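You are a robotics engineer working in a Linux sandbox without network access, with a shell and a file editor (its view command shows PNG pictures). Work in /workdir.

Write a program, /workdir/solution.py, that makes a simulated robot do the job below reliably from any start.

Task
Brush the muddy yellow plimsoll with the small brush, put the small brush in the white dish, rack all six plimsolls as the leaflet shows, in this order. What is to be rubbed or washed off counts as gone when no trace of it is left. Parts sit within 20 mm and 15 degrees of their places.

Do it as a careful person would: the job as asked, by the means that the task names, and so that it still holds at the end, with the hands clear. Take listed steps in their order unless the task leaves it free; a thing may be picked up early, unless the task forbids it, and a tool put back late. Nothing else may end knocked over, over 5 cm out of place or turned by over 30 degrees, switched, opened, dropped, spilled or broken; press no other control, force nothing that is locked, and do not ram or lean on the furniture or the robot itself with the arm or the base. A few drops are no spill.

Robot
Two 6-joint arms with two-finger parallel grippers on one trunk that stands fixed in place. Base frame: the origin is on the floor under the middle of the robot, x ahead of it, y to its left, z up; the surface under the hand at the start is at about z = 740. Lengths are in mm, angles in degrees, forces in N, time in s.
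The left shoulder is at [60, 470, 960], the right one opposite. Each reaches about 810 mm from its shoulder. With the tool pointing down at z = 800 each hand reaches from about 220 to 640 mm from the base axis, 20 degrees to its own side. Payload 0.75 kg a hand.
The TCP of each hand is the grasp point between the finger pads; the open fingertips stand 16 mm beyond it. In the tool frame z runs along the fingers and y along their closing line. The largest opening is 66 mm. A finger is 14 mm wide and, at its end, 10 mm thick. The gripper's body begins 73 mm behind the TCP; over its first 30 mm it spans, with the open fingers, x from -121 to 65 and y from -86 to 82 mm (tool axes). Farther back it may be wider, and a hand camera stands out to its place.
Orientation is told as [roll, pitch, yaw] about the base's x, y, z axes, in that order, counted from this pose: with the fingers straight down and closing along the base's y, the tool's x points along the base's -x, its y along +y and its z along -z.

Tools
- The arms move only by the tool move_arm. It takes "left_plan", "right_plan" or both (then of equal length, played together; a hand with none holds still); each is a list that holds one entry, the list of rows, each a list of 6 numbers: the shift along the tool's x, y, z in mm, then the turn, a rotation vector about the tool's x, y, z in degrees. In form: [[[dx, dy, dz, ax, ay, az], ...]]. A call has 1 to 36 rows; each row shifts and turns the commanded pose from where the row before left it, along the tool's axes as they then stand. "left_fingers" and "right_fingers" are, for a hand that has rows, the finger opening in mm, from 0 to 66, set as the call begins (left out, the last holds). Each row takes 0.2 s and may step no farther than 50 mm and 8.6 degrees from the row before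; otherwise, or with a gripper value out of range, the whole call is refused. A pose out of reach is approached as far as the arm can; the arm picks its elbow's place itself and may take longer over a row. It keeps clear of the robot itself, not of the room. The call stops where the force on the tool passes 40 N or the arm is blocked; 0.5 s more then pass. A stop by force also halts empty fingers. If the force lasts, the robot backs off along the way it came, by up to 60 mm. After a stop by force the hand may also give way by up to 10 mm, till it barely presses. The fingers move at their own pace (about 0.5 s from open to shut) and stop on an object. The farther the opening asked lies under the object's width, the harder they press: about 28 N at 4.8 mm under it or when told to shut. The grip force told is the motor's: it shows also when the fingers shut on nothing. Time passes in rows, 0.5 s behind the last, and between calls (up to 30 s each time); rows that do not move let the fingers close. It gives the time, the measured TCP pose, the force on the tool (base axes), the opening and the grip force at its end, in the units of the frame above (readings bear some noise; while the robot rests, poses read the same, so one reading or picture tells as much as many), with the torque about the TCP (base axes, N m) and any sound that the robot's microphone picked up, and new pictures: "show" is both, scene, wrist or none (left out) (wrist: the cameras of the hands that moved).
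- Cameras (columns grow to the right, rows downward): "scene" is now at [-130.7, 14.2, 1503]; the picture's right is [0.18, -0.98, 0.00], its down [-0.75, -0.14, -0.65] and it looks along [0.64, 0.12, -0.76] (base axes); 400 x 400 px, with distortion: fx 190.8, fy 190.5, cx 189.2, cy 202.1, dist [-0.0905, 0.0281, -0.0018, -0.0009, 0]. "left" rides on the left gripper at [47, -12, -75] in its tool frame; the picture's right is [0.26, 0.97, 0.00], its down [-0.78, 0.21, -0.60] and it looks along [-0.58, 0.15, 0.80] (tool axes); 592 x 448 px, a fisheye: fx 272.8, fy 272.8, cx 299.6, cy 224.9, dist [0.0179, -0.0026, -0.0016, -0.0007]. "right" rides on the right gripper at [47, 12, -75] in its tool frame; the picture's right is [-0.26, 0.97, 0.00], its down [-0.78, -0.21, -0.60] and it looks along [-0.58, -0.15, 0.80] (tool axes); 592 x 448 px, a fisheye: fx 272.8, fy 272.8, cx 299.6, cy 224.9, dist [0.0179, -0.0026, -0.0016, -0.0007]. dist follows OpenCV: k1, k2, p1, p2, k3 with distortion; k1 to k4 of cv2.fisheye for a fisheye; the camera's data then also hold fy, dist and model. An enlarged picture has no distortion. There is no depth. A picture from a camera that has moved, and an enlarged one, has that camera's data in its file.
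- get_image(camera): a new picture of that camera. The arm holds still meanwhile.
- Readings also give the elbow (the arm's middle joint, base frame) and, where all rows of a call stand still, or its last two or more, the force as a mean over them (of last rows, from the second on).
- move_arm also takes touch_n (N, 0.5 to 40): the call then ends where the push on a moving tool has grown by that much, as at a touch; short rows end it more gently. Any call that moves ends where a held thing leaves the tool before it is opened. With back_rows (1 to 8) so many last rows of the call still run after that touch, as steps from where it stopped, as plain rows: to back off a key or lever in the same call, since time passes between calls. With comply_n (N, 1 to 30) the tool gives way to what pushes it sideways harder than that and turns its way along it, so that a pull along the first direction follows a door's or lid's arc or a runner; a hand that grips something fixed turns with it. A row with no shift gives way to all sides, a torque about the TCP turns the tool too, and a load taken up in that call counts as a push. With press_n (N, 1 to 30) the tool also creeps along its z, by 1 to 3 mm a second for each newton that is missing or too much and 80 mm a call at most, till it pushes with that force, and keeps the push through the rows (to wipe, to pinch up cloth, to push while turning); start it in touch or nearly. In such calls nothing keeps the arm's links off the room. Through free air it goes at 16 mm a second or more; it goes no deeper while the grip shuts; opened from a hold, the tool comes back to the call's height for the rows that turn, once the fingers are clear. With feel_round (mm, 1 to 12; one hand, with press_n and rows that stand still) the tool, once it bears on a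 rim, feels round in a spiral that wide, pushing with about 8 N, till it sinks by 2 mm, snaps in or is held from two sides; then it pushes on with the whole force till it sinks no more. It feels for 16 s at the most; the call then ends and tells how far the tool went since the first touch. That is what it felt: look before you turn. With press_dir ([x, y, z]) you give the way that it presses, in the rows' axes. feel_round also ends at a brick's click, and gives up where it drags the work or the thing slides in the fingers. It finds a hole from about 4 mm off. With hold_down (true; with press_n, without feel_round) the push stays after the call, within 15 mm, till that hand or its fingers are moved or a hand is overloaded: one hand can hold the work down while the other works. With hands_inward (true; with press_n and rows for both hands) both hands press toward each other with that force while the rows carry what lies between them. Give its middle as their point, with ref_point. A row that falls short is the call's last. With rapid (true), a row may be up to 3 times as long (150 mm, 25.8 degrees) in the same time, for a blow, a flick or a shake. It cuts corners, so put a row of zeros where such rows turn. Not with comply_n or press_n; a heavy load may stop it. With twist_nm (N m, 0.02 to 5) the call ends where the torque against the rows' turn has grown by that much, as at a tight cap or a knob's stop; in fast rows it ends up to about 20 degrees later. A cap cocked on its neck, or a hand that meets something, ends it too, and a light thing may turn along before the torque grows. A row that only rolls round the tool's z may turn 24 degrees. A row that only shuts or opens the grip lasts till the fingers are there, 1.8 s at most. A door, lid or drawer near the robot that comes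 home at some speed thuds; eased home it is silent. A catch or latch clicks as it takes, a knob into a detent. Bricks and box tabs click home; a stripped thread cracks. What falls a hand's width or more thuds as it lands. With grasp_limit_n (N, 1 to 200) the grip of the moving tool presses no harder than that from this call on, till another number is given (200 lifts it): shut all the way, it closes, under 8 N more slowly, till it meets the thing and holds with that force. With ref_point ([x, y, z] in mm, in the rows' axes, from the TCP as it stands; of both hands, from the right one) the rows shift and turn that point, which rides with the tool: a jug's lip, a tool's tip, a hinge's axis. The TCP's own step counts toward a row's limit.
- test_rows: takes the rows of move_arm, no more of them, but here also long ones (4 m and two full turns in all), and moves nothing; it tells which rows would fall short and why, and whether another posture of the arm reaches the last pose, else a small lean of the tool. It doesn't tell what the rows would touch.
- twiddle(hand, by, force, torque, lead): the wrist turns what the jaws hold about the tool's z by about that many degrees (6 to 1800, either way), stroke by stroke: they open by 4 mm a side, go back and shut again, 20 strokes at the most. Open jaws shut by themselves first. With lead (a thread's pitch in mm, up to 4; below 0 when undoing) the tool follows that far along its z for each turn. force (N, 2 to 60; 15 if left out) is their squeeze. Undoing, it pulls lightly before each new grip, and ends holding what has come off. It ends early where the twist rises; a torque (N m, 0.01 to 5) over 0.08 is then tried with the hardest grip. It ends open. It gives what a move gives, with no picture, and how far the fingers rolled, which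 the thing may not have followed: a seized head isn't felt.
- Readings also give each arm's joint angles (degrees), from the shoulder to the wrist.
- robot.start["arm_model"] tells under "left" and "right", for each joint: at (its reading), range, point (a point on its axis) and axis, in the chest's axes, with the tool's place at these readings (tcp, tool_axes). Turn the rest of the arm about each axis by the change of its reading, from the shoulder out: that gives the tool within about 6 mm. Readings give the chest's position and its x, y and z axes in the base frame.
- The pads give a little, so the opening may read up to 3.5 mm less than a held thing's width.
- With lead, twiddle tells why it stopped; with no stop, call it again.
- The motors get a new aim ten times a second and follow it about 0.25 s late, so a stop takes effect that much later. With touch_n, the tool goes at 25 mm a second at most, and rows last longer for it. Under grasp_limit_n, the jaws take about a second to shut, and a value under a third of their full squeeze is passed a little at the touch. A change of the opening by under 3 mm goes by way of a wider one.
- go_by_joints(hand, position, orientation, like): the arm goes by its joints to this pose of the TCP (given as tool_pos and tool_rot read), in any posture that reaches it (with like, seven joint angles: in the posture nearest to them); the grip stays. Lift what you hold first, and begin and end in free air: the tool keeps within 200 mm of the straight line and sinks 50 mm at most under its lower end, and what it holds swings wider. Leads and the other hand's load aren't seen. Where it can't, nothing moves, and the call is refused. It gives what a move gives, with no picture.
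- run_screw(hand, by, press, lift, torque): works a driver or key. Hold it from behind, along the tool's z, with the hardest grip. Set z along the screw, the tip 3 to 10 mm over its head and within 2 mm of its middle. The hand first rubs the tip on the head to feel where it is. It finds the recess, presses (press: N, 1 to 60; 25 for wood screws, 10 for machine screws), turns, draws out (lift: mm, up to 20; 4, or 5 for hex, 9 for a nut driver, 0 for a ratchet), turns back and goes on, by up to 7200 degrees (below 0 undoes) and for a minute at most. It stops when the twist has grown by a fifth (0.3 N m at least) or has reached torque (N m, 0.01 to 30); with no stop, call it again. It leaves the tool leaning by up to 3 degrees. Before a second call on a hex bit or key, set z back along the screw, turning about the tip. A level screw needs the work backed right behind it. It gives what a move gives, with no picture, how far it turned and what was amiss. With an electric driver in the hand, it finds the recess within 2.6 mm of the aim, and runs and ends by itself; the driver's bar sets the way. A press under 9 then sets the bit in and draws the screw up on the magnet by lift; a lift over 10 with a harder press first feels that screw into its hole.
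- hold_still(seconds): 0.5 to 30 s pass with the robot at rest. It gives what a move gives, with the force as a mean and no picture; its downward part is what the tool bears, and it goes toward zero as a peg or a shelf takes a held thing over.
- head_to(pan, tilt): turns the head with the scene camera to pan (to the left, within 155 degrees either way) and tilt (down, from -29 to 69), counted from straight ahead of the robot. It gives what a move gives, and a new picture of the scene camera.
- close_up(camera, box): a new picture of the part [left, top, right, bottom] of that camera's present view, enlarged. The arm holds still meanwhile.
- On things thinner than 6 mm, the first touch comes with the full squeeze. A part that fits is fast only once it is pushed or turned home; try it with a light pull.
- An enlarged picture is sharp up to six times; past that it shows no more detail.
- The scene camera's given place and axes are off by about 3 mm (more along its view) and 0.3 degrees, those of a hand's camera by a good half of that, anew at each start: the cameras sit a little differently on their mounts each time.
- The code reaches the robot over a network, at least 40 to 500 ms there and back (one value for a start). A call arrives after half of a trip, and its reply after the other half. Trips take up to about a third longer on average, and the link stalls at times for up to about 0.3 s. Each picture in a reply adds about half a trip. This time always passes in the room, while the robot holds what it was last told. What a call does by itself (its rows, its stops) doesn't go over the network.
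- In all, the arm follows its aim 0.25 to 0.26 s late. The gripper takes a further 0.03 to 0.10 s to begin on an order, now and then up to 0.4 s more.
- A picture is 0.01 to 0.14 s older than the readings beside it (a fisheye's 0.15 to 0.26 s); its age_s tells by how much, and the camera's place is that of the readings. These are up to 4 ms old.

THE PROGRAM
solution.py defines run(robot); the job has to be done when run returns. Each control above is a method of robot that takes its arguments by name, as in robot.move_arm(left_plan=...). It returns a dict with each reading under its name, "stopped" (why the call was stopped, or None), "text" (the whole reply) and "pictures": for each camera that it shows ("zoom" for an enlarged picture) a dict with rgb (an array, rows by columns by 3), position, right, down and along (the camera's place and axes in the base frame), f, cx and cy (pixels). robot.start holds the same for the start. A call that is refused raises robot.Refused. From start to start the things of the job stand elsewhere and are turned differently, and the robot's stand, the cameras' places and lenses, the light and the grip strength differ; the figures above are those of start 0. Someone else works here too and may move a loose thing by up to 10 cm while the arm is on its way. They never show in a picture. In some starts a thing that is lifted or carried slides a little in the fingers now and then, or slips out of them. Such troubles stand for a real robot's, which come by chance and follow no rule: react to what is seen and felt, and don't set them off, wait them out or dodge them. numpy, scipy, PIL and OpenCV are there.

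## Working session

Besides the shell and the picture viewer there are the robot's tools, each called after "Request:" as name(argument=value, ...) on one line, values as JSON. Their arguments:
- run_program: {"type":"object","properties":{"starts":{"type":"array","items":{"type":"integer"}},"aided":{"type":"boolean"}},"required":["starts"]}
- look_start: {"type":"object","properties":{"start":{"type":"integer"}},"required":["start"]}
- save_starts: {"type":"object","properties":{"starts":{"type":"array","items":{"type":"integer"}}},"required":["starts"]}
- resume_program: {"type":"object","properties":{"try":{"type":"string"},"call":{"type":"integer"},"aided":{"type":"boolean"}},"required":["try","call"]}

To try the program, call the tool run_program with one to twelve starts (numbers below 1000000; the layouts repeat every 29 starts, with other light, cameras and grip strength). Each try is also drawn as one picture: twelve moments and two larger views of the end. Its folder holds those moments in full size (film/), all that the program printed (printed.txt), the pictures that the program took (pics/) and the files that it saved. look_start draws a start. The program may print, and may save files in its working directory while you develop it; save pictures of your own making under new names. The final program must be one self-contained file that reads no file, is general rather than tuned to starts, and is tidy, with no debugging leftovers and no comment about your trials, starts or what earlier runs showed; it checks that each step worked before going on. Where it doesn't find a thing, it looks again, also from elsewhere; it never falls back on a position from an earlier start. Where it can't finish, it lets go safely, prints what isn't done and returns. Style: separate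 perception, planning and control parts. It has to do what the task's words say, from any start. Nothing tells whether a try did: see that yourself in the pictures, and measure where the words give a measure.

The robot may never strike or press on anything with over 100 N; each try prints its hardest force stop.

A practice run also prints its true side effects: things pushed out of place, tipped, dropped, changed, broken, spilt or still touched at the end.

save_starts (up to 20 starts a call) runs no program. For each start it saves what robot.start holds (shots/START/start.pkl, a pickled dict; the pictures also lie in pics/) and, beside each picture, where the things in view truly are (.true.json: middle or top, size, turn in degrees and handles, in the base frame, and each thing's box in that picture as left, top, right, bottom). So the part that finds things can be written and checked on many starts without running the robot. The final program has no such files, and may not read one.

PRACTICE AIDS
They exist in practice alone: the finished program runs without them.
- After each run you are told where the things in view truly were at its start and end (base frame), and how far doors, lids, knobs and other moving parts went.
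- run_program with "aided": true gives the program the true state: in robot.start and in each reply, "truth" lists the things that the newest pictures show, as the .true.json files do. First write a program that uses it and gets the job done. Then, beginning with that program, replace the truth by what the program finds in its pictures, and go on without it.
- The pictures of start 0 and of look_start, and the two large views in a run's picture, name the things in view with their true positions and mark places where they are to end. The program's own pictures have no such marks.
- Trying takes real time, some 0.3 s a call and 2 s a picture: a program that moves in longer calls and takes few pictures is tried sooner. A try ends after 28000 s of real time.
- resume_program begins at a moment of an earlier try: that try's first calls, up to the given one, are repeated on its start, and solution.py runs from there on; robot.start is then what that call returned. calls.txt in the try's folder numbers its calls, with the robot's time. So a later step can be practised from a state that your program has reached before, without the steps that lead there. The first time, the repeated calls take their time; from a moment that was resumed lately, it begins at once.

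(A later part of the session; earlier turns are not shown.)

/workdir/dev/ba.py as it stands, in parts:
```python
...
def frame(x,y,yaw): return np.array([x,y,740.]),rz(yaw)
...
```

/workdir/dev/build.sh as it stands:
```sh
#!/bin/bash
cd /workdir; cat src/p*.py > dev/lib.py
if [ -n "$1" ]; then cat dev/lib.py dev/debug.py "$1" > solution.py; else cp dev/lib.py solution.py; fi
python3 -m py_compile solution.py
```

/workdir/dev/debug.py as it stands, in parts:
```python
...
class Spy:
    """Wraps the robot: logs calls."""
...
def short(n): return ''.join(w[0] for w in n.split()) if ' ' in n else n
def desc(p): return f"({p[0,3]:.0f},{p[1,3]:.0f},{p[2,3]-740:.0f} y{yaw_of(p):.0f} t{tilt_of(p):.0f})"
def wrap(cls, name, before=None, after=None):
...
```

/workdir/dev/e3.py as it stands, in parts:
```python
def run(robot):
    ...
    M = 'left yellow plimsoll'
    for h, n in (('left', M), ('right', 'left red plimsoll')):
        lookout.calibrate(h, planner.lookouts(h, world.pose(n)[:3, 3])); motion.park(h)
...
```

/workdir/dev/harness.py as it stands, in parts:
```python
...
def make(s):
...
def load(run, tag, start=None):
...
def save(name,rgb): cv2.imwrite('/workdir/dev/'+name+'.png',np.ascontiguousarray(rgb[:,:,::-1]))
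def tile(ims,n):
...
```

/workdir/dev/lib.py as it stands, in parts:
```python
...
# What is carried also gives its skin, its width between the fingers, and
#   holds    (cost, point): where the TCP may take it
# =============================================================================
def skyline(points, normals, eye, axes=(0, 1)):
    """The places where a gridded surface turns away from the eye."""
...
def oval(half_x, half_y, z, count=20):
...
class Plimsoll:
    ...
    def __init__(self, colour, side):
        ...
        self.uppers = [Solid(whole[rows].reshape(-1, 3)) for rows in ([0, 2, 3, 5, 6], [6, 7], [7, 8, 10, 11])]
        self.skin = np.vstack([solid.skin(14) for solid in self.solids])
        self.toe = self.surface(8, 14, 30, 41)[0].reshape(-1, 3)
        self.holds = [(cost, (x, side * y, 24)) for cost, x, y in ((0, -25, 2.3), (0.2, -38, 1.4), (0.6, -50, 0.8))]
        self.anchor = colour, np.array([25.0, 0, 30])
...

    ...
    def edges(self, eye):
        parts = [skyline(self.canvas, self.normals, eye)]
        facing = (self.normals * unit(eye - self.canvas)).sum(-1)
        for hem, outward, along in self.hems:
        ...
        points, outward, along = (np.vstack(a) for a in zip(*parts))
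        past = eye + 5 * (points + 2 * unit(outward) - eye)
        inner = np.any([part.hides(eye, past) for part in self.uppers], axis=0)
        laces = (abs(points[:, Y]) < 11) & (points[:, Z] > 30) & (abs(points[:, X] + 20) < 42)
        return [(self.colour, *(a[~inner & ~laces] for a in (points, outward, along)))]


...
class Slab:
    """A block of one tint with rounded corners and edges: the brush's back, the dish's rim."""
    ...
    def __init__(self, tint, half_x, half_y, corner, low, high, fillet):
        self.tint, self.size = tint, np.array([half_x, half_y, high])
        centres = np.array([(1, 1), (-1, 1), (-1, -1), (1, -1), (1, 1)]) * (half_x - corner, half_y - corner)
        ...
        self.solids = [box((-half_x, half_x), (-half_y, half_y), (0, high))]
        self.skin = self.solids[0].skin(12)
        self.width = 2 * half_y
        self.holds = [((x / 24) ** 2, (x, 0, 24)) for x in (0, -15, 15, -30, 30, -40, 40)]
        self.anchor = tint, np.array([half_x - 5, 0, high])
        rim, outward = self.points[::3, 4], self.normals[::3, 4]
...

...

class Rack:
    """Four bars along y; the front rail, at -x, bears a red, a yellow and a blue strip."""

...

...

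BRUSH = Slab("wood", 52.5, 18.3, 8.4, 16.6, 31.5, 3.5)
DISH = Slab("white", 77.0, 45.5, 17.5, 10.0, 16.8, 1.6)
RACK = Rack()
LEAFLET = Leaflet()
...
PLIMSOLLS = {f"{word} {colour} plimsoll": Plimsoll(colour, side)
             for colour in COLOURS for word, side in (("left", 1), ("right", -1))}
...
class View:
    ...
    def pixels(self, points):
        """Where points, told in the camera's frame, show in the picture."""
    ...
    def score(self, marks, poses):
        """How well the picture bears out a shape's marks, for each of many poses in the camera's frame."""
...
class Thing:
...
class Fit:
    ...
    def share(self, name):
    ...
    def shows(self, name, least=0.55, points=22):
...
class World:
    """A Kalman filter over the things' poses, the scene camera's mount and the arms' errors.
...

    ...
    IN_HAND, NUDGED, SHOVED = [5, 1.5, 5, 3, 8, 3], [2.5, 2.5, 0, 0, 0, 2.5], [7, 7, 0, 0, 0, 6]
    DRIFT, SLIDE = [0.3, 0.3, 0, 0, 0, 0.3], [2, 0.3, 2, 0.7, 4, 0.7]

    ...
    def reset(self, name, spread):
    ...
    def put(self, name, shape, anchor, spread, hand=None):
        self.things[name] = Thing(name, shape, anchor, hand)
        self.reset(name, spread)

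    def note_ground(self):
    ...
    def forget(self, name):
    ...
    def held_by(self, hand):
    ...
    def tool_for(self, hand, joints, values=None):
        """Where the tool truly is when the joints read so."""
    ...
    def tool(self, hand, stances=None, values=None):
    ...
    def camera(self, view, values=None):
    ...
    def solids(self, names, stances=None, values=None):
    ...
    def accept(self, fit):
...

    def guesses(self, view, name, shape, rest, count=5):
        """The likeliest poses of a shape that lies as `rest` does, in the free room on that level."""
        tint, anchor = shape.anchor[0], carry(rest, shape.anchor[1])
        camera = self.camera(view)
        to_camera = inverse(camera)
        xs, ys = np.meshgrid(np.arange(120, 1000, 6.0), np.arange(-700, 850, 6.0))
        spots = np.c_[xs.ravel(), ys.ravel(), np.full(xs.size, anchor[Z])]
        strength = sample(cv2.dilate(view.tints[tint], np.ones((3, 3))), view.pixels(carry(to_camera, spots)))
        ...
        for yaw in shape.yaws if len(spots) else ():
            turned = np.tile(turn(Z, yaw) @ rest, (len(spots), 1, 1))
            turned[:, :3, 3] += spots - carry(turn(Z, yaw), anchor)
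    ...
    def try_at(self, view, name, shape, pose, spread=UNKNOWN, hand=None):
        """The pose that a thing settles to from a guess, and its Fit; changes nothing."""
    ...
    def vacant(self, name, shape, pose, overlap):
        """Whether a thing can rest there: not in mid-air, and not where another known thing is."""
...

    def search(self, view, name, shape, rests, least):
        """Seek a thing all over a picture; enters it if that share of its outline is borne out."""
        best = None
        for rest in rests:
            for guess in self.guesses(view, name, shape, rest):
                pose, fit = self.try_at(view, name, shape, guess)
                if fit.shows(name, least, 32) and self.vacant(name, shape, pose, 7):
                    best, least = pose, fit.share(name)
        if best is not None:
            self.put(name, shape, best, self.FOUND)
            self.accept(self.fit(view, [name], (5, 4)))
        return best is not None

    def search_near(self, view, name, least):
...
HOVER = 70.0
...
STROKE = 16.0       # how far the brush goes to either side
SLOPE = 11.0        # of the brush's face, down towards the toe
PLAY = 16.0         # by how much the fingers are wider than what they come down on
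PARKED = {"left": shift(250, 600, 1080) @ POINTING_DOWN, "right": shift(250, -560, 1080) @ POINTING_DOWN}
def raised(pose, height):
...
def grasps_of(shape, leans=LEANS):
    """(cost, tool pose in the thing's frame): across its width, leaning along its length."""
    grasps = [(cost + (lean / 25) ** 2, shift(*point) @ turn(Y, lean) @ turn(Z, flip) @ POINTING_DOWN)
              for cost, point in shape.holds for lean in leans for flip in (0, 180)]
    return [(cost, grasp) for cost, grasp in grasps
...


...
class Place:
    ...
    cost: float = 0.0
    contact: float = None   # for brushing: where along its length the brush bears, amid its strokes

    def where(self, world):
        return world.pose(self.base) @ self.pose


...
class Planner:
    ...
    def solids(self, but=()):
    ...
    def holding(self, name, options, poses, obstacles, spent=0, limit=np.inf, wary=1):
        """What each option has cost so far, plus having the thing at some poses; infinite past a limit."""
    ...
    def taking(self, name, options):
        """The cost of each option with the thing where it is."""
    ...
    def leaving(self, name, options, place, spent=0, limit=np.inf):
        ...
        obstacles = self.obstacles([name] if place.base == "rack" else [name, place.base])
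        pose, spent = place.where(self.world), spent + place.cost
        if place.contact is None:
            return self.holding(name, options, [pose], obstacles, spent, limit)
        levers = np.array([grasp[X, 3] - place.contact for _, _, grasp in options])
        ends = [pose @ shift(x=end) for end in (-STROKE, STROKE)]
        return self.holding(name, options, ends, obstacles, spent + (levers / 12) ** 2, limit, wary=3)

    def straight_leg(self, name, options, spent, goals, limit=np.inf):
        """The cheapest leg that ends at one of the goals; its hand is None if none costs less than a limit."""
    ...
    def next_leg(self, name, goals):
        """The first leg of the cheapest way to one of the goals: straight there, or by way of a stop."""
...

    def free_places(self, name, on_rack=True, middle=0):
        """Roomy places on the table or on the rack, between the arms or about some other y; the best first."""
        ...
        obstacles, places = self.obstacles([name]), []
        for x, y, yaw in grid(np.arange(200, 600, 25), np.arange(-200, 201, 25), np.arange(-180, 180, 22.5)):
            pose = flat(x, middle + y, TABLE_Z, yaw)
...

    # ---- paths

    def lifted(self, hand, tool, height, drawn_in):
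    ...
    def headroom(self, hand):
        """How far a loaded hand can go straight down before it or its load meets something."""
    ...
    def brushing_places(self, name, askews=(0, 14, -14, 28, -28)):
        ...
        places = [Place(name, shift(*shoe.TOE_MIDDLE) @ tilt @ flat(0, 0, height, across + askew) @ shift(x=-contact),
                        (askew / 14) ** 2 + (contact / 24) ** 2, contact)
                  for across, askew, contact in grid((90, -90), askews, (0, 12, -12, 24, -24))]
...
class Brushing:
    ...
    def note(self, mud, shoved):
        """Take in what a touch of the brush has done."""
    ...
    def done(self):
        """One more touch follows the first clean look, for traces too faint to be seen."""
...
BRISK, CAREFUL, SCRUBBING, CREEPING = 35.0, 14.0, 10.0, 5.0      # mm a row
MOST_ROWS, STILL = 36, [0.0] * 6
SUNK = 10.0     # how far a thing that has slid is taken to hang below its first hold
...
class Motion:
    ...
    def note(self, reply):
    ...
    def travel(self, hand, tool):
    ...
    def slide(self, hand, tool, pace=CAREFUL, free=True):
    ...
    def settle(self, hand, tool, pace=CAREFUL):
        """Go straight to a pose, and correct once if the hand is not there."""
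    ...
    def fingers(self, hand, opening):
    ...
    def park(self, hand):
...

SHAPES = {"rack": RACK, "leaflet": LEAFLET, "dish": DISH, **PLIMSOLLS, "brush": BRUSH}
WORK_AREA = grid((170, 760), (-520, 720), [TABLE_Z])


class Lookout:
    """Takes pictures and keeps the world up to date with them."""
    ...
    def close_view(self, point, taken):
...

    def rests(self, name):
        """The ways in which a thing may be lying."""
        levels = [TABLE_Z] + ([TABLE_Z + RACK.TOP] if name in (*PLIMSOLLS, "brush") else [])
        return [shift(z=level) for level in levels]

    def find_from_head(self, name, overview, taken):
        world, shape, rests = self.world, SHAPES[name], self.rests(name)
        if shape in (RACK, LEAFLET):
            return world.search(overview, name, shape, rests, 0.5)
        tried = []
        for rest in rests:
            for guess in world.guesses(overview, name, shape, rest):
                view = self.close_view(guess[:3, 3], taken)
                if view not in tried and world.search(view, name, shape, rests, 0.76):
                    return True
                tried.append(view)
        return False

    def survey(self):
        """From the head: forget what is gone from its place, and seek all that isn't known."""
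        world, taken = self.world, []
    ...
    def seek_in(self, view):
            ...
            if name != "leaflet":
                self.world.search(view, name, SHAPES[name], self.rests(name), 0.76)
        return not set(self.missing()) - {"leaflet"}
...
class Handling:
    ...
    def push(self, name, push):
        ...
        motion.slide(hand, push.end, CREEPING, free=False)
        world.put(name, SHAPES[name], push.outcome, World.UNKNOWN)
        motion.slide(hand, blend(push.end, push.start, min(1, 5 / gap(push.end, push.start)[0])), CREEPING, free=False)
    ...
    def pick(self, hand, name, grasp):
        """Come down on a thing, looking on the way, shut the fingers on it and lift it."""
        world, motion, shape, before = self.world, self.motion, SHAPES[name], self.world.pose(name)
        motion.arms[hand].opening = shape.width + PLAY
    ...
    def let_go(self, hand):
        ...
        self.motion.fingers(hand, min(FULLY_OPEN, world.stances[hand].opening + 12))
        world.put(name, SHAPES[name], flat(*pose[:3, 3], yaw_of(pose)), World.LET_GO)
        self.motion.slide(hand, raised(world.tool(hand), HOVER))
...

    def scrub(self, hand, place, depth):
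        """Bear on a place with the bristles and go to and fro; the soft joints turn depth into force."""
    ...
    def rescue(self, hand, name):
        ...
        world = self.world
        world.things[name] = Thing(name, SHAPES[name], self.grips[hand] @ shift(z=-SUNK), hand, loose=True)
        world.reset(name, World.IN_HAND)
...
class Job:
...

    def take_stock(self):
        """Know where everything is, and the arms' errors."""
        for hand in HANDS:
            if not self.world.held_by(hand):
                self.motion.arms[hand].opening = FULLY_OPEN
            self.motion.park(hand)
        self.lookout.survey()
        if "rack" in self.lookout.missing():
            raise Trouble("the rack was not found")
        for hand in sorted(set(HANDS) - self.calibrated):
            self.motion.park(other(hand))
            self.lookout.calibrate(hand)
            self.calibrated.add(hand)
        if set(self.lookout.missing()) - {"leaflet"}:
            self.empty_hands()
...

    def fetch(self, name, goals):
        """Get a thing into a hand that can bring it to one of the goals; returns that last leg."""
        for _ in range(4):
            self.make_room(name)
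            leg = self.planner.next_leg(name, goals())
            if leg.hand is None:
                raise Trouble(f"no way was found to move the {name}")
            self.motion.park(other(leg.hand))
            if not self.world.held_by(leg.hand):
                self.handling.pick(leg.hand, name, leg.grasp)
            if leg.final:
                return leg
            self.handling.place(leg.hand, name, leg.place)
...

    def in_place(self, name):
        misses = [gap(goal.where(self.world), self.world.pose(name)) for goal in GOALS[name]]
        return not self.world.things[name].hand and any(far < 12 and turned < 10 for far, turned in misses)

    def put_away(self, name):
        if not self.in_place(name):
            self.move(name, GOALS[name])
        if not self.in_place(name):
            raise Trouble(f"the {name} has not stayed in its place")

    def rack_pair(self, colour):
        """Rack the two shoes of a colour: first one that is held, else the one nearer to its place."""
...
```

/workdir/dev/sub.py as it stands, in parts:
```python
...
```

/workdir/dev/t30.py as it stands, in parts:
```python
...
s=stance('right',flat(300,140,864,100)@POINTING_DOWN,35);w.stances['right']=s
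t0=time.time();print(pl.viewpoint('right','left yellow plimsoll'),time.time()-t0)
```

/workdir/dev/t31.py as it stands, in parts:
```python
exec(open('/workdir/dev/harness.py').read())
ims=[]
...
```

View /workdir/dev/m.png

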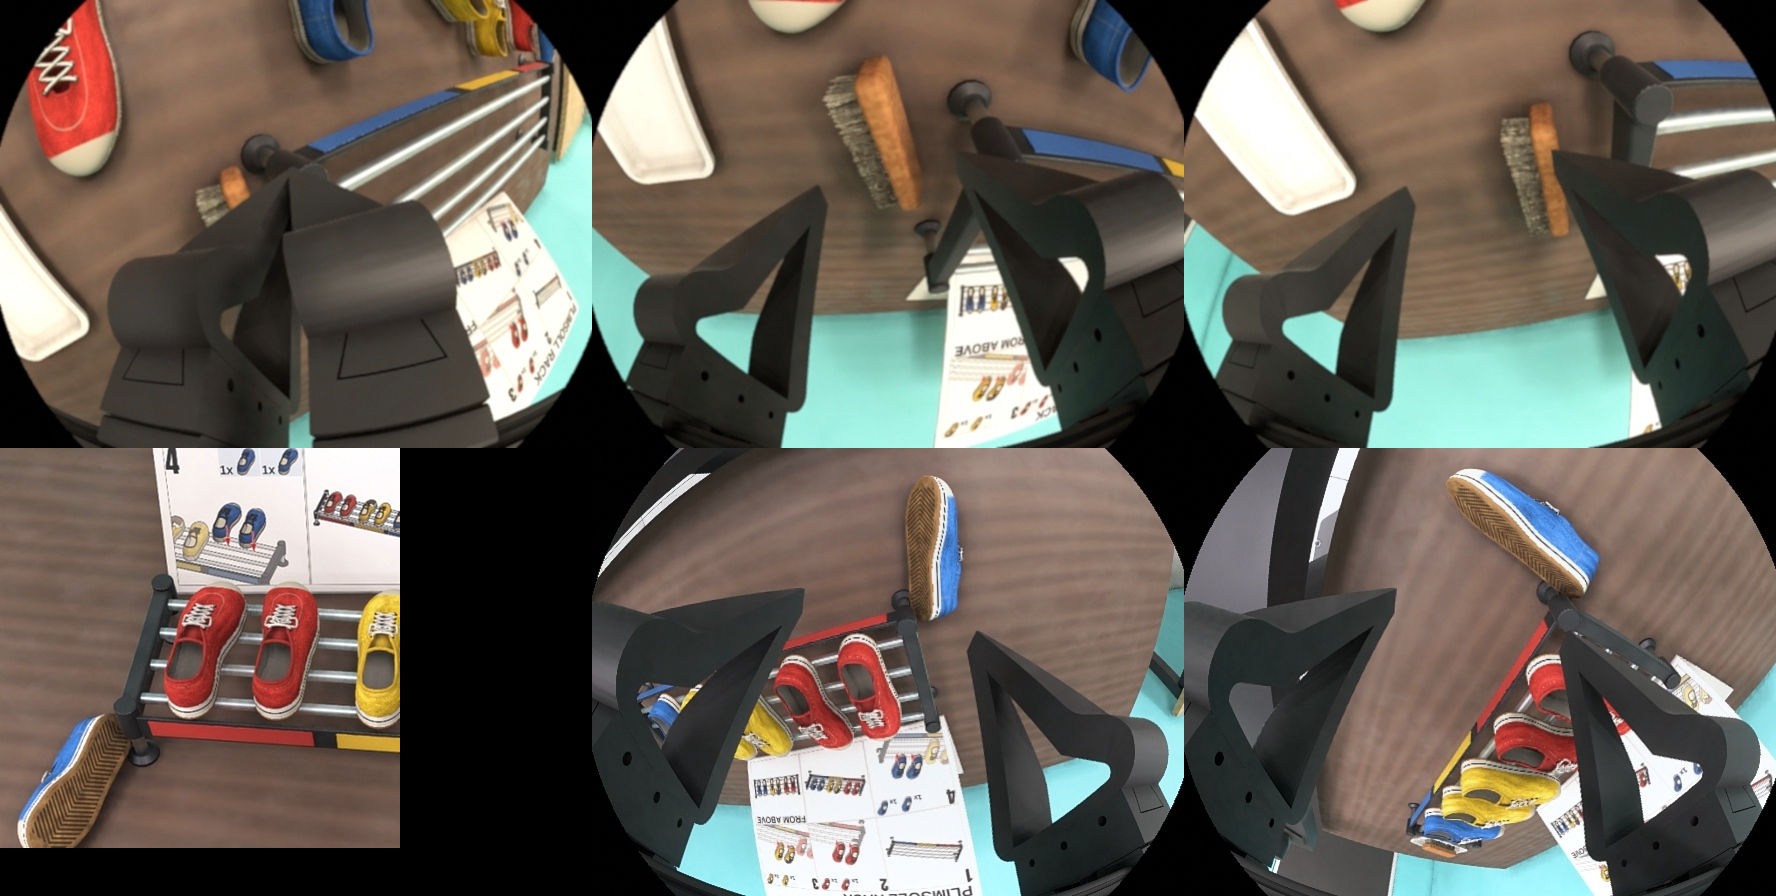

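```bash
cd /workdir; export OMP_NUM_THREADS=1; cat > /tmp/e.py <<'E'
exec(open('dev/sub.py').read())
# ---- shapes
sub(sh,"#   holds    (cost, point): where the TCP may take it","#   holds    (cost, pose): where the TCP may take it, from straight above")
sub(sh,"self.holds = [(cost, (x, side * y, 24)) for cost, x, y in ((0, -25, 2.3), (0.2, -38, 1.4), (0.6, -50, 0.8))]",
 "self.holds = [(cost, shift(x, side * y, 24))\n                      for cost, x, y in ((0, -25, 2.3), (0.2, -38, 1.4), (0.6, -50, 0.8))]")
sub(sh,"self.holds = [((x / 24) ** 2, (x, 0, 24)) for x","self.holds = [((x / 24) ** 2, shift(x, 0, 24)) for x")
sub(sh,'''        self.skin = np.vstack([solid.skin(14) for solid in self.solids])
''','''        self.sole = Solid(np.vstack([whole[:, [0, -1]].reshape(-1, 3) * (0.97, 0.85, z) for z in (0, 0.8)]))
        self.skin = np.vstack([solid.skin(14) for solid in self.solids])
''')
sub(sh,'''        return [(self.colour, *(a[~inner & ~laces] for a in (points, outward, along)))]
''','''        shown = ~(inner | laces | self.sole.hides(eye, points))
        return [(self.colour, points[shown], outward[shown], along[shown])]

    def tipped(self, up):
        """The shoe with its side towards up * y uppermost; it is held between its sole and its vamp."""
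        outer = up == self.side
        flank = self.canvas[2::3, ::1 if outer else -1]
        marks = [(self.colour, 1.0, flank[:, 1:7:2].reshape(-1, 3)), ("white", 0.4, flank[:, 0] * (1, 1, 0.6))]
        holds = [(cost, (x, up * 6, 17)) for cost, x in ((0, 16), (0.2, 26), (0.5, 6))]
        return Tipped(self, up * 115, 0, marks, holds, 34.0)
''')
sub(sh,'''class Rack:
''','''class Brush(Slab):
    """A wooden back on grey bristles, which hide its underside."""

    def __init__(self):
        super().__init__("wood", 52.5, 18.3, 8.4, 16.6, 31.5, 3.5)
        self.normals[:, 0] = -self.normals[:, 3]
        self.core = box((-49, 49), (-14.5, 14.5), (0, 29))
        self.skin, self.width = self.solids[0].skin(12), 36.6
        self.holds = [((x / 24) ** 2, shift(x, 0, 24)) for x in (0, -15, 15, -30, 30, -40, 40)]

    def edges(self, eye):
        points, outward, along = skyline(self.points, self.normals, eye)
        shown = ~self.core.hides(eye, points)
        return [(self.tint, points[shown], outward[shown], along[shown])]

    def tipped(self):
        """The brush on its side; it is held between its back and its bristles."""
        marks = [(tint, weight, grid(np.linspace(-42, 42, 8), [y], zs))
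                 for tint, weight, y, zs in (("wood", 1.0, 18.3, (22, 26)), ("steel", 0.6, 16, (4, 10)))]
        return Tipped(self, 90, 0, marks, [((x / 24) ** 2, (x, 10, 15.7)) for x in (0, -15, 15, -30, 30)], 31.5)


class Tipped:
    """A shape that lies rolled over on its side, in a frame that stands level on the table."""

    yaws = np.arange(-180, 180, 10)

    def __init__(self, upright, roll, pitch, marks, holds, width):
        """The marks, and the points to hold it by, are told in the upright shape's frame."""
        self.upright, self.roll, self.width = upright, roll, width
        self.lie = turn(Y, pitch) @ turn(X, roll)
        skin = carry(self.lie, upright.skin)
        self.lie[1:3, 3] = -(skin[:, Y].min() + skin[:, Y].max()) / 2, -skin[:, Z].min()
        self.skin = carry(self.lie, upright.skin)
        self.solids = [Solid(carry(self.lie, solid.corners)) for solid in upright.solids]
        self.holds = [(cost, self.lie @ shift(*point) @ turn(X, -90 * np.sign(roll))) for cost, point in holds]
        self.marks = [(tint, weight, carry(self.lie, points)) for tint, weight, points in marks]
        tint, _, points = self.marks[0]
        self.anchor = tint, points[len(points) // 2]
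        self.marks.append((tint, -0.8, oval(*(self.skin.max(0)[:2] + 16), 25)))

    def edges(self, eye):
        turned = self.lie[:3, :3].T
        return [(tint, carry(self.lie, points), outward @ turned, along @ turned)
                for tint, points, outward, along in self.upright.edges(carry(inverse(self.lie), eye))]


class Rack:
''')
sub(sh,'''        self.skin = self.solids[0].skin(12)
        self.width = 2 * half_y
        self.holds = [((x / 24) ** 2, shift(x, 0, 24)) for x in (0, -15, 15, -30, 30, -40, 40)]
''','')
sub(sh,"self.tint, self.size = tint, np.array([half_x, half_y, high])","self.tint = tint")
sub(sh,'BRUSH = Slab("wood", 52.5, 18.3, 8.4, 16.6, 31.5, 3.5)','BRUSH = Brush()')
s=open(sh).read().rstrip('\n')+'''
SHAPES = {"rack": RACK, "leaflet": LEAFLET, "dish": DISH, **PLIMSOLLS, "brush": BRUSH}
TIPPED = {"brush": [BRUSH.tipped()], **{name: [shoe.tipped(1), shoe.tipped(-1)] for name, shoe in PLIMSOLLS.items()}}

'''
open(sh,'w').write(s)
sub(c,'SHAPES = {"rack": RACK, "leaflet": LEAFLET, "dish": DISH, **PLIMSOLLS, "brush": BRUSH}\n','')
# ---- perception
sub(w,'''    def search(self, view, name, shape, rests, least):
        """Seek a thing all over a picture; enters it if that share of its outline is borne out."""
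        best = None
        for rest in rests:
            for guess in self.guesses(view, name, shape, rest):
                pose, fit = self.try_at(view, name, shape, guess)
                if fit.shows(name, least, 32) and self.vacant(name, shape, pose, 7):
                    best, least = pose, fit.share(name)
        if best is not None:
            self.put(name, shape, best, self.FOUND)
            self.accept(self.fit(view, [name], (5, 4)))
        return best is not None
''','''    def rests(self, name):
        """(shape, level) for each way in which a thing may lie; one that has been lost may have tipped over."""
        if name not in TIPPED:
            return [(SHAPES[name], TABLE_Z)]
        shapes = [SHAPES[name]] + (TIPPED[name] if name in self.last_seen else [])
        return list(itertools.product(shapes, (TABLE_Z, TABLE_Z + RACK.TOP)))

    def search(self, view, name, least):
        """Seek a thing all over a picture; enters it if that share of its outline is borne out."""
        to_camera, found = inverse(self.camera(view)), []
        for shape, level in self.rests(name):
            for guess in self.guesses(view, name, shape, level):
                pose, fit = self.try_at(view, name, shape, guess)
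                if fit.shows(name, least, 32) and self.vacant(name, shape, pose, 7):
                    found.append((fit.share(name) + view.score(shape.marks, to_camera @ [pose])[0] / 3, shape, pose))
        if found:
            self.put(name, *max(found, key=lambda entry: entry[0])[1:], self.FOUND)
            self.accept(self.fit(view, [name], (5, 4)))
        return bool(found)
''')
sub(w,'''    def guesses(self, view, name, shape, rest, count=5):
        """The likeliest poses of a shape that lies as `rest` does, in the free room on that level."""
        tint, anchor = shape.anchor[0], carry(rest, shape.anchor[1])
''','''    def guesses(self, view, name, shape, level, count=5):
        """The likeliest poses of a shape in the free room on a level."""
        tint, anchor = shape.anchor
''')
sub(w,"np.full(xs.size, anchor[Z])]","np.full(xs.size, level + anchor[Z])]")
sub(w,"np.tile(turn(Z, yaw) @ rest, (len(spots), 1, 1))","np.tile(turn(Z, yaw), (len(spots), 1, 1))")
# ---- planning
sub(p,'''    grasps = [(cost + (lean / 25) ** 2, shift(*point) @ turn(Y, lean) @ turn(Z, flip) @ POINTING_DOWN)
              for cost, point in shape.holds for lean in leans for flip in (0, 180)]''','''    grasps = [(cost + (lean / 25) ** 2, hold @ turn(Y, lean) @ turn(Z, flip) @ POINTING_DOWN)
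              for cost, hold in shape.holds for lean in leans for flip in (0, 180)]''')
sub(p,'''    contact: float = None   # for brushing: where along its length the brush bears, amid its strokes
''','''    contact: float = None   # for brushing: where along its length the brush bears, amid its strokes
    sweep: tuple = ((0, 0, 0),)     # the shifts, in the thing's axes, that the hand goes through there
''')
sub(p,'''        pose, spent = place.where(self.world), spent + place.cost
        if place.contact is None:
            return self.holding(name, options, [pose], obstacles, spent, limit)
        levers = np.array([grasp[X, 3] - place.contact for _, _, grasp in options])
        ends = [pose @ shift(x=end) for end in (-STROKE, STROKE)]
        return self.holding(name, options, ends, obstacles, spent + (levers / 12) ** 2, limit, wary=3)
''','''        poses, spent = [place.where(self.world) @ shift(*end) for end in place.sweep], spent + place.cost
        if place.contact is None:
            return self.holding(name, options, poses, obstacles, spent, limit)
        levers = np.array([grasp[X, 3] - place.contact for _, _, grasp in options])
        return self.holding(name, options, poses, obstacles, spent + (levers / 12) ** 2, limit, wary=3)
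''')
sub(p,"(askew / 14) ** 2 + (contact / 24) ** 2, contact)","(askew / 14) ** 2 + (contact / 24) ** 2, contact, ((-STROKE, 0, 0), (STROKE, 0, 0)))")
sub(p,'''    # ---- paths
''','''    def righting_leg(self, name):
        """The cheapest leg that ends with a tipped thing rolled nearly upright, just above a free place."""
        shape, options = self.world.things[name].shape, self.options(name)
        side = np.sign(shape.roll)
        rolled = turn(X, side * (90 - ROLL) - shape.roll)
        rolled = raised(rolled, 16 - carry(rolled, shape.skin)[:, Z].min())
        sweep = (0, 0, 0), rolled[Y, :3] * side * DRAW
        places = [replace(place, pose=place.pose @ rolled, sweep=sweep)
                  for place in self.free_places(name, on_rack=False, middle=self.world.pose(name)[Y, 3])]
        return self.straight_leg(name, options, self.taking(name, options), places)

    # ---- paths
''')
sub(p,'''PLAY = 16.0 ''','''ROLL = 55.0         # how far the hand can roll sideways before its body meets the table
DRAW = 50.0         # how far it is then drawn away sideways from a thing that it has stood up
PLAY = 16.0 ''')
# ---- control
sub(c,'''    def rests(self, name):
        """The ways in which a thing may be lying."""
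        levels = [TABLE_Z] + ([TABLE_Z + RACK.TOP] if name in (*PLIMSOLLS, "brush") else [])
        return [shift(z=level) for level in levels]

    def find_from_head(self, name, overview, taken):
        world, shape, rests = self.world, SHAPES[name], self.rests(name)
        if shape in (RACK, LEAFLET):
            return world.search(overview, name, shape, rests, 0.5)
        tried = []
        for rest in rests:
            for guess in world.guesses(overview, name, shape, rest):
                view = self.close_view(guess[:3, 3], taken)
                if view not in tried and world.search(view, name, shape, rests, 0.76):
''','''    def find_from_head(self, name, overview, taken):
        world, tried = self.world, []
        if name in ("rack", "leaflet"):
            return world.search(overview, name, 0.5)
        for shape, level in world.rests(name):
            for guess in world.guesses(overview, name, shape, level):
                view = self.close_view(guess[:3, 3], taken)
                if view not in tried and world.search(view, name, 0.76):
''')
sub(c,"self.world.search(view, name, SHAPES[name], self.rests(name), 0.76)","self.world.search(view, name, 0.76)")
sub(c,"world.put(name, SHAPES[name], push.outcome, World.UNKNOWN)","world.put(name, world.things[name].shape, push.outcome, World.UNKNOWN)")
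sub(c,"world, motion, shape, before = self.world, self.motion, SHAPES[name], self.world.pose(name)","world, motion = self.world, self.motion\n        shape, before = world.things[name].shape, world.pose(name)")
sub(c,"world.put(name, SHAPES[name], flat(*pose[:3, 3], yaw_of(pose)), World.LET_GO)","world.put(name, world.things[name].shape, flat(*pose[:3, 3], yaw_of(pose)), World.LET_GO)")
sub(c,"world.things[name] = Thing(name, SHAPES[name], self.grips[hand] @ shift(z=-SUNK), hand, loose=True)","world.things[name] = replace(world.things[name], anchor=self.grips[hand] @ shift(z=-SUNK))")
sub(c,'''    def scrub(self''','''    def roll_up(self, hand, name, place):
        """Set a thing down nearly upright and draw the hand off sideways; the upper finger tips it the rest."""
        world, motion = self.world, self.motion
        motion.travel(hand, raised(self.tool_for(name, place), HOVER))
        motion.settle(hand, self.tool_for(name, place))
        motion.slide(hand, raised(world.tool(hand), 2 - self.planner.headroom(hand)), CREEPING, free=False)
        motion.fingers(hand, world.stances[hand].opening + 8)
        world.forget(name)
        away = shift(*place.where(world)[:3, :3] @ place.sweep[-1]) @ world.tool(hand)
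        motion.slide(hand, raised(away, 2), CREEPING, free=False)
        motion.slide(hand, raised(away, HOVER))

    def scrub(self''')
# ---- job
sub(j,'''    def take_stock(self):
        """Know where everything is, and the arms' errors."""
''','''    def take_stock(self):
        """Know where everything is, and stand up what has tipped over."""
        for _ in range(4):
            self.find_all()
            tipped = [name for name, thing in self.world.things.items()
                      if isinstance(thing.shape, Tipped) and not self.in_place(name)]
            if not tipped:
                return
            self.stand_up(tipped[0])
        raise Trouble(f"the {tipped[0]} does not stay upright")

    def find_all(self):
        """Find the things that aren't known, and the arms' errors."""
''')
sub(j,'''    def fetch(self, name, goals):
        """Get a thing into a hand that can bring it to one of the goals; returns that last leg."""
        for _ in range(4):
            self.make_room(name)
            leg = self.planner.next_leg(name, goals())
            if leg.hand is None:
                raise Trouble(f"no way was found to move the {name}")
            self.motion.park(other(leg.hand))
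            if not self.world.held_by(leg.hand):
                self.handling.pick(leg.hand, name, leg.grasp)
            if leg.final:
''','''    def take(self, name, leg):
        """Get a thing into the hand that is to carry it along a leg."""
        if leg.hand is None:
            raise Trouble(f"no way was found to move the {name}")
        self.motion.park(other(leg.hand))
        if not self.world.held_by(leg.hand):
            self.handling.pick(leg.hand, name, leg.grasp)

    def stand_up(self, name):
        self.empty_hands()
        self.make_room(name)
        if isinstance(self.world.things[name].shape, Tipped):
            leg = self.planner.righting_leg(name)
            self.take(name, leg)
            self.handling.roll_up(leg.hand, name, leg.place)

    def fetch(self, name, goals):
        """Get a thing into a hand that can bring it to one of the goals; returns that last leg."""
        for _ in range(4):
            self.make_room(name)
            if isinstance(self.world.things[name].shape, Tipped):
                raise Trouble(f"the {name} lies on its side")
            leg = self.planner.next_leg(name, goals())
            self.take(name, leg)
            if leg.final:
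''')
sub(j,'''    def in_place(self, name):
        misses = [gap(goal.where(self.world), self.world.pose(name)) for goal in GOALS[name]]
        return not self.world.things[name].hand and any(far < 12 and turned < 10 for far, turned in misses)
''','''    def in_place(self, name):
        """Whether the brushing is done and the brush lies within the dish, or a shoe stands in its place."""
        world, thing = self.world, self.world.things[name]
        if thing.hand:
            return False
        if name == "brush":
            outline = carry(inverse(world.pose("dish")) @ world.pose(name), thing.shape.skin) * (1, 1, 0)
            return self.brushing.done() and DISH.solids[0].distance(outline + (0, 0, 8)).max() < -3
        far, turned = gap(GOALS[name][0].where(world), world.pose(name))
        return thing.shape is SHAPES[name] and far < 12 and turned < 10
''')
E
python3 /tmp/e.py; ./dev/build.sh dev/e0.py; cat dev/e0.py; cat > dev/t32.py <<'E'
__name__='x'
exec(open('/workdir/dev/t16.py').read())
ims=[]
B='brush';S='right blue plimsoll'
for r,s,t,n in [(24,31,'obs269',B),(24,31,'obs248',B),(24,31,'obs030',B),(24,30,'obs019',B),(24,30,'obs009',B),(23,12,'obs138',S),(23,12,'obs143',S),(23,12,'obs145',S)]:
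    w,v=load(r,t,s)
    if n in w.things and w.things[n].hand: print(t,'held',w.fit(v,[n],(4,)).counts)
    else:
      w.things.pop(n,None);w.last_seen[n]=0
      t0=time.time()
      for shape,level in w.rests(n)[::2]:
        res=[]
        for g_ in w.guesses(v,n,shape,level):
            pose,fit=w.try_at(v,n,shape,g_);res.append((round(fit.share(n),2),fit.counts[n][0],round(float(v.score(shape.marks,inverse(w.camera(v))@[pose])[0]),2),round(yaw_of(pose))))
        print(t,getattr(shape,'roll',0),sorted(res)[::-1][:3])
      print('  ->',w.search(v,n,.76) and (getattr(w.things[n].shape,'roll',0),w.pose(n)[:3,3]),time.time()-t0)
    ims.append(show(w,v,n) if n in w.things else v.rgb)
save('m',tile(ims,4))
E
python3 dev/t32.py
```

```text
obs269 0 [(0.45, 28, 0.5, -161), (0.45, 27, 0.5, -160), (0.35, 24, 0.35, 19)]
obs269 90 [(0.45, 34, 1.11, -161), (0.37, 28, 1.09, -163), (0.37, 27, 1.0, 16)]
  -> False 1.9451546669006348
obs248 0 [(0.63, 27, 0.46, -177), (0.58, 26, 0.48, -178), (0.55, 17, 0.24, -176)]
obs248 90 [(0.76, 37, 0.94, 2), (0.64, 32, 1.07, -177), (0.61, 31, 0.96, 3)]
  -> False 1.9561858177185059
obs030 held {'brush': (0, 0)}
obs019 held {'brush': (36, 36)}
obs009 0 []
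obs009 90 [(0.5, 13, 0.12, 90), (0.36, 12, 0.18, -147), (0.36, 12, 0.06, 90)]
  -> False 1.0169222354888916
obs138 0 [(0.35, 31, 0.25, -12), (0.27, 13, 0.08, 151), (0.22, 16, 0.2, 162)]
obs138 115 [(0.88, 44, 0.89, 166), (0.86, 43, 0.9, 166), (0.38, 18, 0.24, -15)]
obs138 -115 [(0.49, 22, 0.46, -12), (0.4, 23, 0.26, 168), (0.34, 21, 0.43, -14)]
  -> (115, array([344.5, 354.7, 740. ])) 2.1228182315826416
obs143 0 [(0.23, 23, 0.29, -13), (0.2, 19, 0.21, 177), (0.16, 14, 0.21, 170)]
obs143 115 [(0.73, 36, 1.0, 166), (0.3, 14, 0.63, 168), (0.29, 14, 0.61, 164)]
obs143 -115 [(0.54, 25, 0.51, -3), (0.47, 21, 0.44, 172), (0.45, 25, 0.5, -6)]
  -> False 4.5820512771606445
obs145 0 [(0.3, 32, 0.3, 175), (0.27, 28, 0.29, -13), (0.23, 17, 0.18, -102)]
obs145 115 [(0.72, 33, 1.05, 166), (0.57, 20, 0.46, -20), (0.39, 15, 0.72, 168)]
obs145 -115 [(0.52, 24, 0.46, -4), (0.5, 26, 0.61, 172), (0.48, 22, 0.56, -1)]
  -> False 3.574312686920166
```

```bash
cd /workdir; export OMP_NUM_THREADS=1; cat > dev/t33.py <<'E'
__name__='x'
exec(open('/workdir/dev/t16.py').read())
ims=[]
B='brush';S='right blue plimsoll'
for r,s,t,n in [(24,31,'obs269',B),(24,31,'obs248',B),(23,12,'obs143',S),(23,12,'obs145',S)]:
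    w,v=load(r,t,s);w.things.pop(n,None)
    shape=TIPPED[n][0]
    g_=w.guesses(v,n,shape,740)[0]
    pose,fit=w.try_at(v,n,shape,g_,[15,15,3,10,4,12]);w.put(n,shape,pose,w.FOUND)
    print(t,fit.counts,pose[:3,3],Rotation.from_matrix(pose[:3,:3]).as_euler('xyz',degrees=True))
    c=v.pixels(carry(inverse(w.camera(v)),pose[:3,3]+(0,0,20))).astype(int)*2
    cut=lambda im: np.pad(im,((200,200),(200,200),(0,0)))[c[1]:c[1]+400,c[0]:c[0]+400]
    ims.append(cut(show(w,v,n,2)));ims.append(cut(cv2.resize(np.repeat((v.tints[shape.anchor[0]]*255).astype(np.uint8)[...,None],3,2),None,fx=2,fy=2)))
save('m',tile(ims,4))
E
python3 dev/t33.py
```

```text
obs269 {'brush': (72, 75)} [ 480.9 -112.6  739. ] [  -9.3   -0.5 -161. ]
obs248 {'brush': (34, 50)} [ 528.2 -107.8  740.5] [  -3.2    1.1 -177.5]
obs143 {'right blue plimsoll': (41, 48)} [344.6 355.9 739.7] [  1.5  -1.7 167. ]
obs145 {'right blue plimsoll': (40, 46)} [345.1 355.8 739.7] [  1.9  -1.3 166.8]
```

View /workdir/dev/m.png

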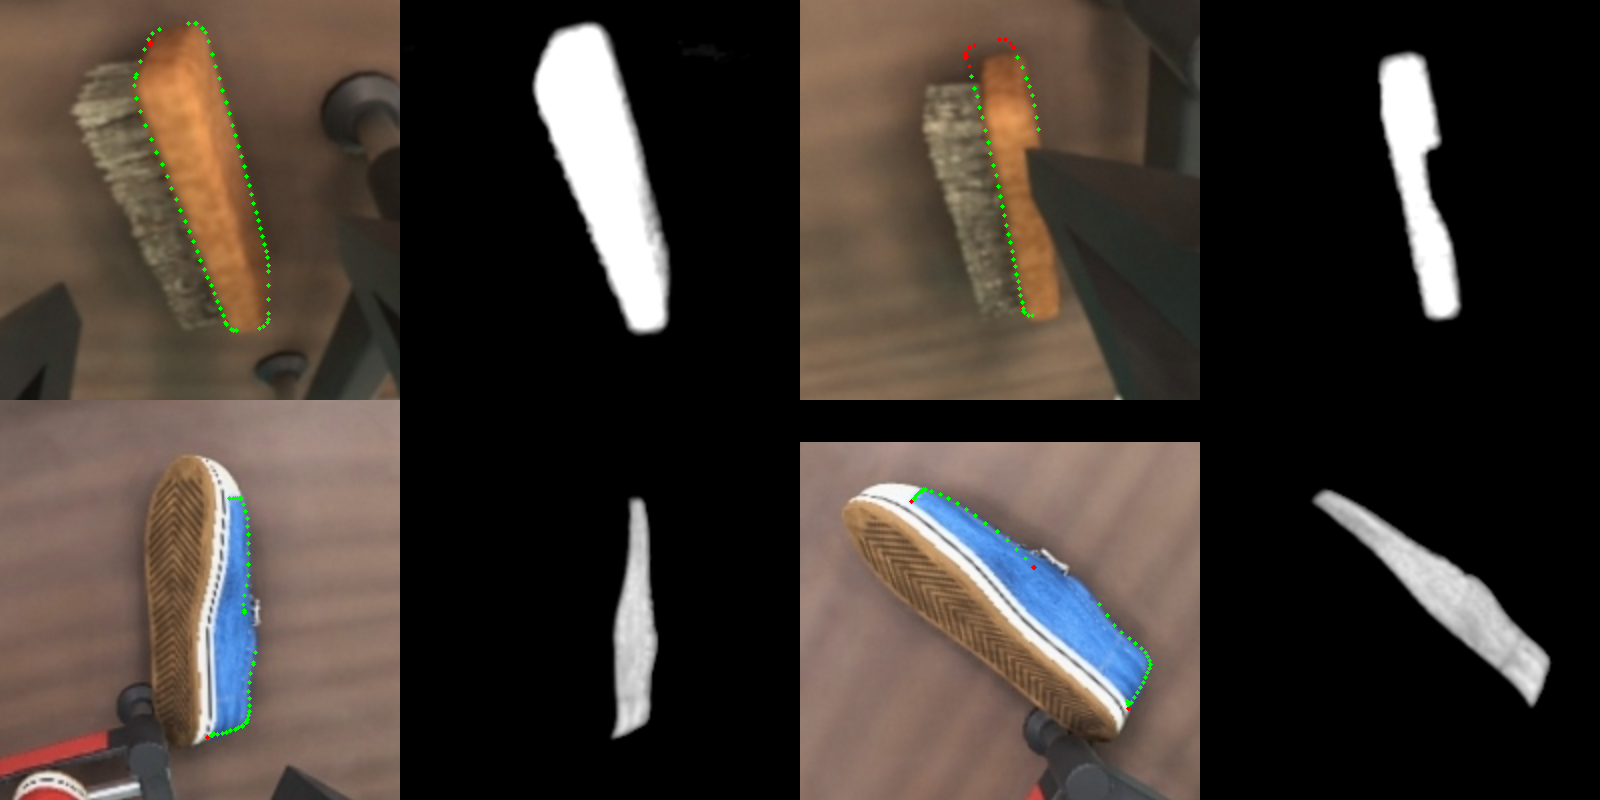

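```bash
cd /workdir; export OMP_NUM_THREADS=1; cat > /tmp/e.py <<'E'
exec(open('dev/sub.py').read())
sub(sh,'''        parts = [skyline(self.canvas, self.normals, eye)]
        facing =''','''        points, outward, along = skyline(self.canvas, self.normals, eye)
        past = eye + 5 * (points + 2 * unit(outward) - eye)
        inner = np.any([part.hides(eye, past) for part in self.uppers], axis=0)
        parts = [(points[~inner], outward[~inner], along[~inner])]
        facing =''')
sub(sh,'''        past = eye + 5 * (points + 2 * unit(outward) - eye)
        inner = np.any([part.hides(eye, past) for part in self.uppers], axis=0)
        laces =''','''        laces =''')
sub(sh,"~(inner | laces | self.sole.hides(eye, points))","~(laces | self.sole.hides(eye, points))")
sub(sh,"Tipped(self, 90, 0, marks","Tipped(self, 83, 0, marks")
sub(w,'''        self.things[name] = Thing(name, shape, anchor, hand)
        self.reset(name, spread)
''','''        self.things[name] = Thing(name, shape, anchor, hand)
        self.reset(name, np.maximum(spread, self.LYING) if isinstance(shape, Tipped) else spread)
''')
sub(w,"    DRIFT, SLIDE = [0.3, 0.3, 0, 0, 0, 0.3], [2, 0.3, 2, 0.7, 4, 0.7]","    DRIFT, SLIDE, LYING = [0.3, 0.3, 0, 0, 0, 0.3], [2, 0.3, 2, 0.7, 4, 0.7], [0, 0, 2, 4, 4, 0]")
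E
python3 /tmp/e.py; cat >> dev/debug.py <<'E'
wrap(Planner, 'righting_leg', after=lambda s, l, t, n: print(f"RIGHT {short(n)} roll {s.world.things[n].shape.roll} from {desc(s.world.pose(n))} {l.hand} cost {l.cost:.1f} to {desc(l.place.where(s.world))} grasp x {l.grasp[0,3]:.0f} axis {l.grasp[:3,2]} [{t:.0f}s]" if l.hand else "RIGHT none"))
E
cat > dev/e1.py <<'E'
def truth(robot, job):
    r = robot.move_arm(left_plan=[[STILL]], show='scene'); job.motion.note(r)
    for t in r.get('truth', []):
        if t.get('tilt'): print('TRUTH', t)
def tip(job, name, side):
    pl, world = job.planner, job.world
    shape, options = world.things[name].shape, pl.options(name)
    rolled = turn(X, -side * 58)
    rolled = raised(rolled, 18 - carry(rolled, shape.skin)[:, Z].min())
    sweep = (0, 0, 0), rolled[Y, :3] * side * DRAW
    places = [replace(place, pose=place.pose @ rolled, sweep=sweep) for place in pl.free_places(name, on_rack=False, middle=world.pose(name)[Y, 3])]
    leg = pl.straight_leg(name, options, pl.taking(name, options), places)
    print('TIP', name, leg.hand, leg.cost, desc(leg.place.where(world)))
    job.take(name, leg)
    job.handling.roll_up(leg.hand, name, leg.place)
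def run(robot):
    robot = Spy(robot); job = Job(robot)
    job.persist(job.take_stock)
    for name, side in (('brush', 1), ('left red plimsoll', 1), ('right red plimsoll', 1)):
        try: tip(job, name, side)
        except Trouble as t: print('trouble', t)
        for h in HANDS: job.handling.withdraw(h); job.motion.park(h)
        truth(robot, job)
        job.persist(job.take_stock, 3)
        truth(robot, job)
E
./dev/build.sh dev/e1.py; python3 dev/t32.py | grep -e '->' -e held; cat > dev/t34.py <<'E'
exec(open('/workdir/dev/harness.py').read())
for s in (9,1):
  for n in ('brush','left red plimsoll','left yellow plimsoll','right blue plimsoll'):
    for sh in TIPPED[n]:
        w,pl=make(s);w.put(n,sh,w.pose(n),w.FOUND);t0=time.time()
        c=pl.taking(n,pl.options(n)).min()
        l=pl.righting_leg(n) if np.isfinite(c) else None
        print(s,n,sh.roll,[h[:3,3] for c_,h in sh.holds][0],round(c,1),l and (l.hand,round(l.cost,1),l.place and l.place.where(w)[:3,3]),round(time.time()-t0),flush=True)
E
python3 dev/t34.py
```

```text
  -> (83, array([ 479.8, -115.2,  739.1])) 2.0305376052856445
  -> (83, array([ 531.2, -106.6,  739.2])) 1.9647693634033203
obs030 held {'brush': (0, 0)}
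obs019 held {'brush': (36, 36)}
  -> False 0.9932346343994141
  -> (115, array([344.1, 354.1, 739.6])) 2.0782110691070557
  -> (115, array([344.3, 356.2, 739.8])) 4.5964438915252686
  -> (115, array([344.8, 356.3, 739.8])) 3.6788840293884277
9 brush 83 [ 0.   1.3 30. ] 5.5 ('right', np.float64(6.8), array([ 325., -190.,  766.])) 2
9 left red plimsoll 115 [16.  -1.9 29.5] 4.3 ('right', np.float64(4.3), array([ 325. , -105. ,  781.3])) 2
9 left red plimsoll -115 [16.   2.1 30.4] 2.5 ('right', np.float64(2.5), array([ 350. , -105. ,  780.8])) 2
9 left yellow plimsoll 115 [16.  -1.9 29.5] 4.3 (None, inf, None) 2
9 left yellow plimsoll -115 [16.   2.1 30.4] 2.5 (None, inf, None) 4
9 right blue plimsoll 115 [16.  -2.1 30.4] 3.3 ('left', np.float64(3.3), array([350. , 560. , 780.8])) 1
9 right blue plimsoll -115 [16.   1.9 29.5] 4.2 ('left', np.float64(4.2), array([325. , 560. , 781.3])) 1
1 brush 83 [ 0.   1.3 30. ] inf None 0
1 left red plimsoll 115 [16.  -1.9 29.5] 4.2 ('right', np.float64(4.3), array([ 375. , -164. ,  781.3])) 2
1 left red plimsoll -115 [16.   2.1 30.4] 2.5 ('right', np.float64(2.9), array([ 375. , -164. ,  780.8])) 3
1 left yellow plimsoll 115 [16.  -1.9 29.5] 4.5 (None, inf, None) 2
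1 left yellow plimsoll -115 [16.   2.1 30.4] 2.5 (None, inf, None) 2
1 right blue plimsoll 115 [16.  -2.1 30.4] 2.5 ('left', np.float64(2.5), array([375. , 559. , 780.8])) 2
1 right blue plimsoll -115 [16.   1.9 29.5] 4.2 ('left', np.float64(4.2), array([375. , 559. , 781.3])) 1
```

```bash
cd /workdir; export OMP_NUM_THREADS=1; cat > /tmp/e.py <<'E'
exec(open('dev/sub.py').read())
sub(sh,"(x, up * 6, 17)","(x, up * 9, 17)")
sub(p,'''    def free_places(self, name, on_rack=True, middle=0):''','''    def free_places(self, name, on_rack=True, middle=0, span=200):''')
sub(p,"np.arange(200, 600, 25), np.arange(-200, 201, 25), np.arange(-180, 180, 22.5)","np.arange(200, 600, 25), np.arange(-span, span + 1, 25), np.arange(-180, 180, 22.5)")
sub(p,"self.free_places(name, on_rack=False, middle=self.world.pose(name)[Y, 3])]","self.free_places(name, False, self.world.pose(name)[Y, 3], 500)]")
E
python3 /tmp/e.py; ./dev/build.sh dev/e1.py; python3 dev/t34.py | cut -c1-130
```

```text
9 brush 83 [ 0.   1.3 30. ] 5.5 ('right', np.float64(6.8), array([ 325., -190.,  766.])) 3
9 left red plimsoll 115 [16.  -3.2 32.2] 0.6 ('right', np.float64(0.6), array([ 325. , -105. ,  781.3])) 3
9 left red plimsoll -115 [16.   3.4 33.1] 0.1 ('right', np.float64(0.1), array([ 350. , -105. ,  780.8])) 4
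9 left yellow plimsoll 115 [16.  -3.2 32.2] 0.6 ('left', np.float64(1.6), array([550. , 543. , 781.3])) 4
9 left yellow plimsoll -115 [16.   3.4 33.1] 0.1 ('right', np.float64(1.0), array([ 350. , -182. ,  780.8])) 7
9 right blue plimsoll 115 [16.  -3.4 33.1] 0.7 ('left', np.float64(0.8), array([350. , 560. , 780.8])) 3
9 right blue plimsoll -115 [16.   3.2 32.2] 0.5 ('left', np.float64(0.5), array([325. , 560. , 781.3])) 3
1 brush 83 [ 0.   1.3 30. ] inf None 0
1 left red plimsoll 115 [16.  -3.2 32.2] 0.5 ('right', np.float64(0.6), array([ 375. , -164. ,  781.3])) 3
1 left red plimsoll -115 [16.   3.4 33.1] 0.1 ('right', np.float64(0.4), array([ 375. , -164. ,  780.8])) 4
1 left yellow plimsoll 115 [16.  -3.2 32.2] 0.8 ('left', np.float64(1.8), array([525. , 546. , 781.3])) 4
1 left yellow plimsoll -115 [16.   3.4 33.1] 0.1 ('left', np.float64(1.0), array([525. , 521. , 780.8])) 4
1 right blue plimsoll 115 [16.  -3.4 33.1] 0.8 ('left', np.float64(1.8), array([375. , 559. , 780.8])) 3
1 right blue plimsoll -115 [16.   3.2 32.2] 0.5 ('left', np.float64(0.5), array([375. , 559. , 781.3])) 3
```

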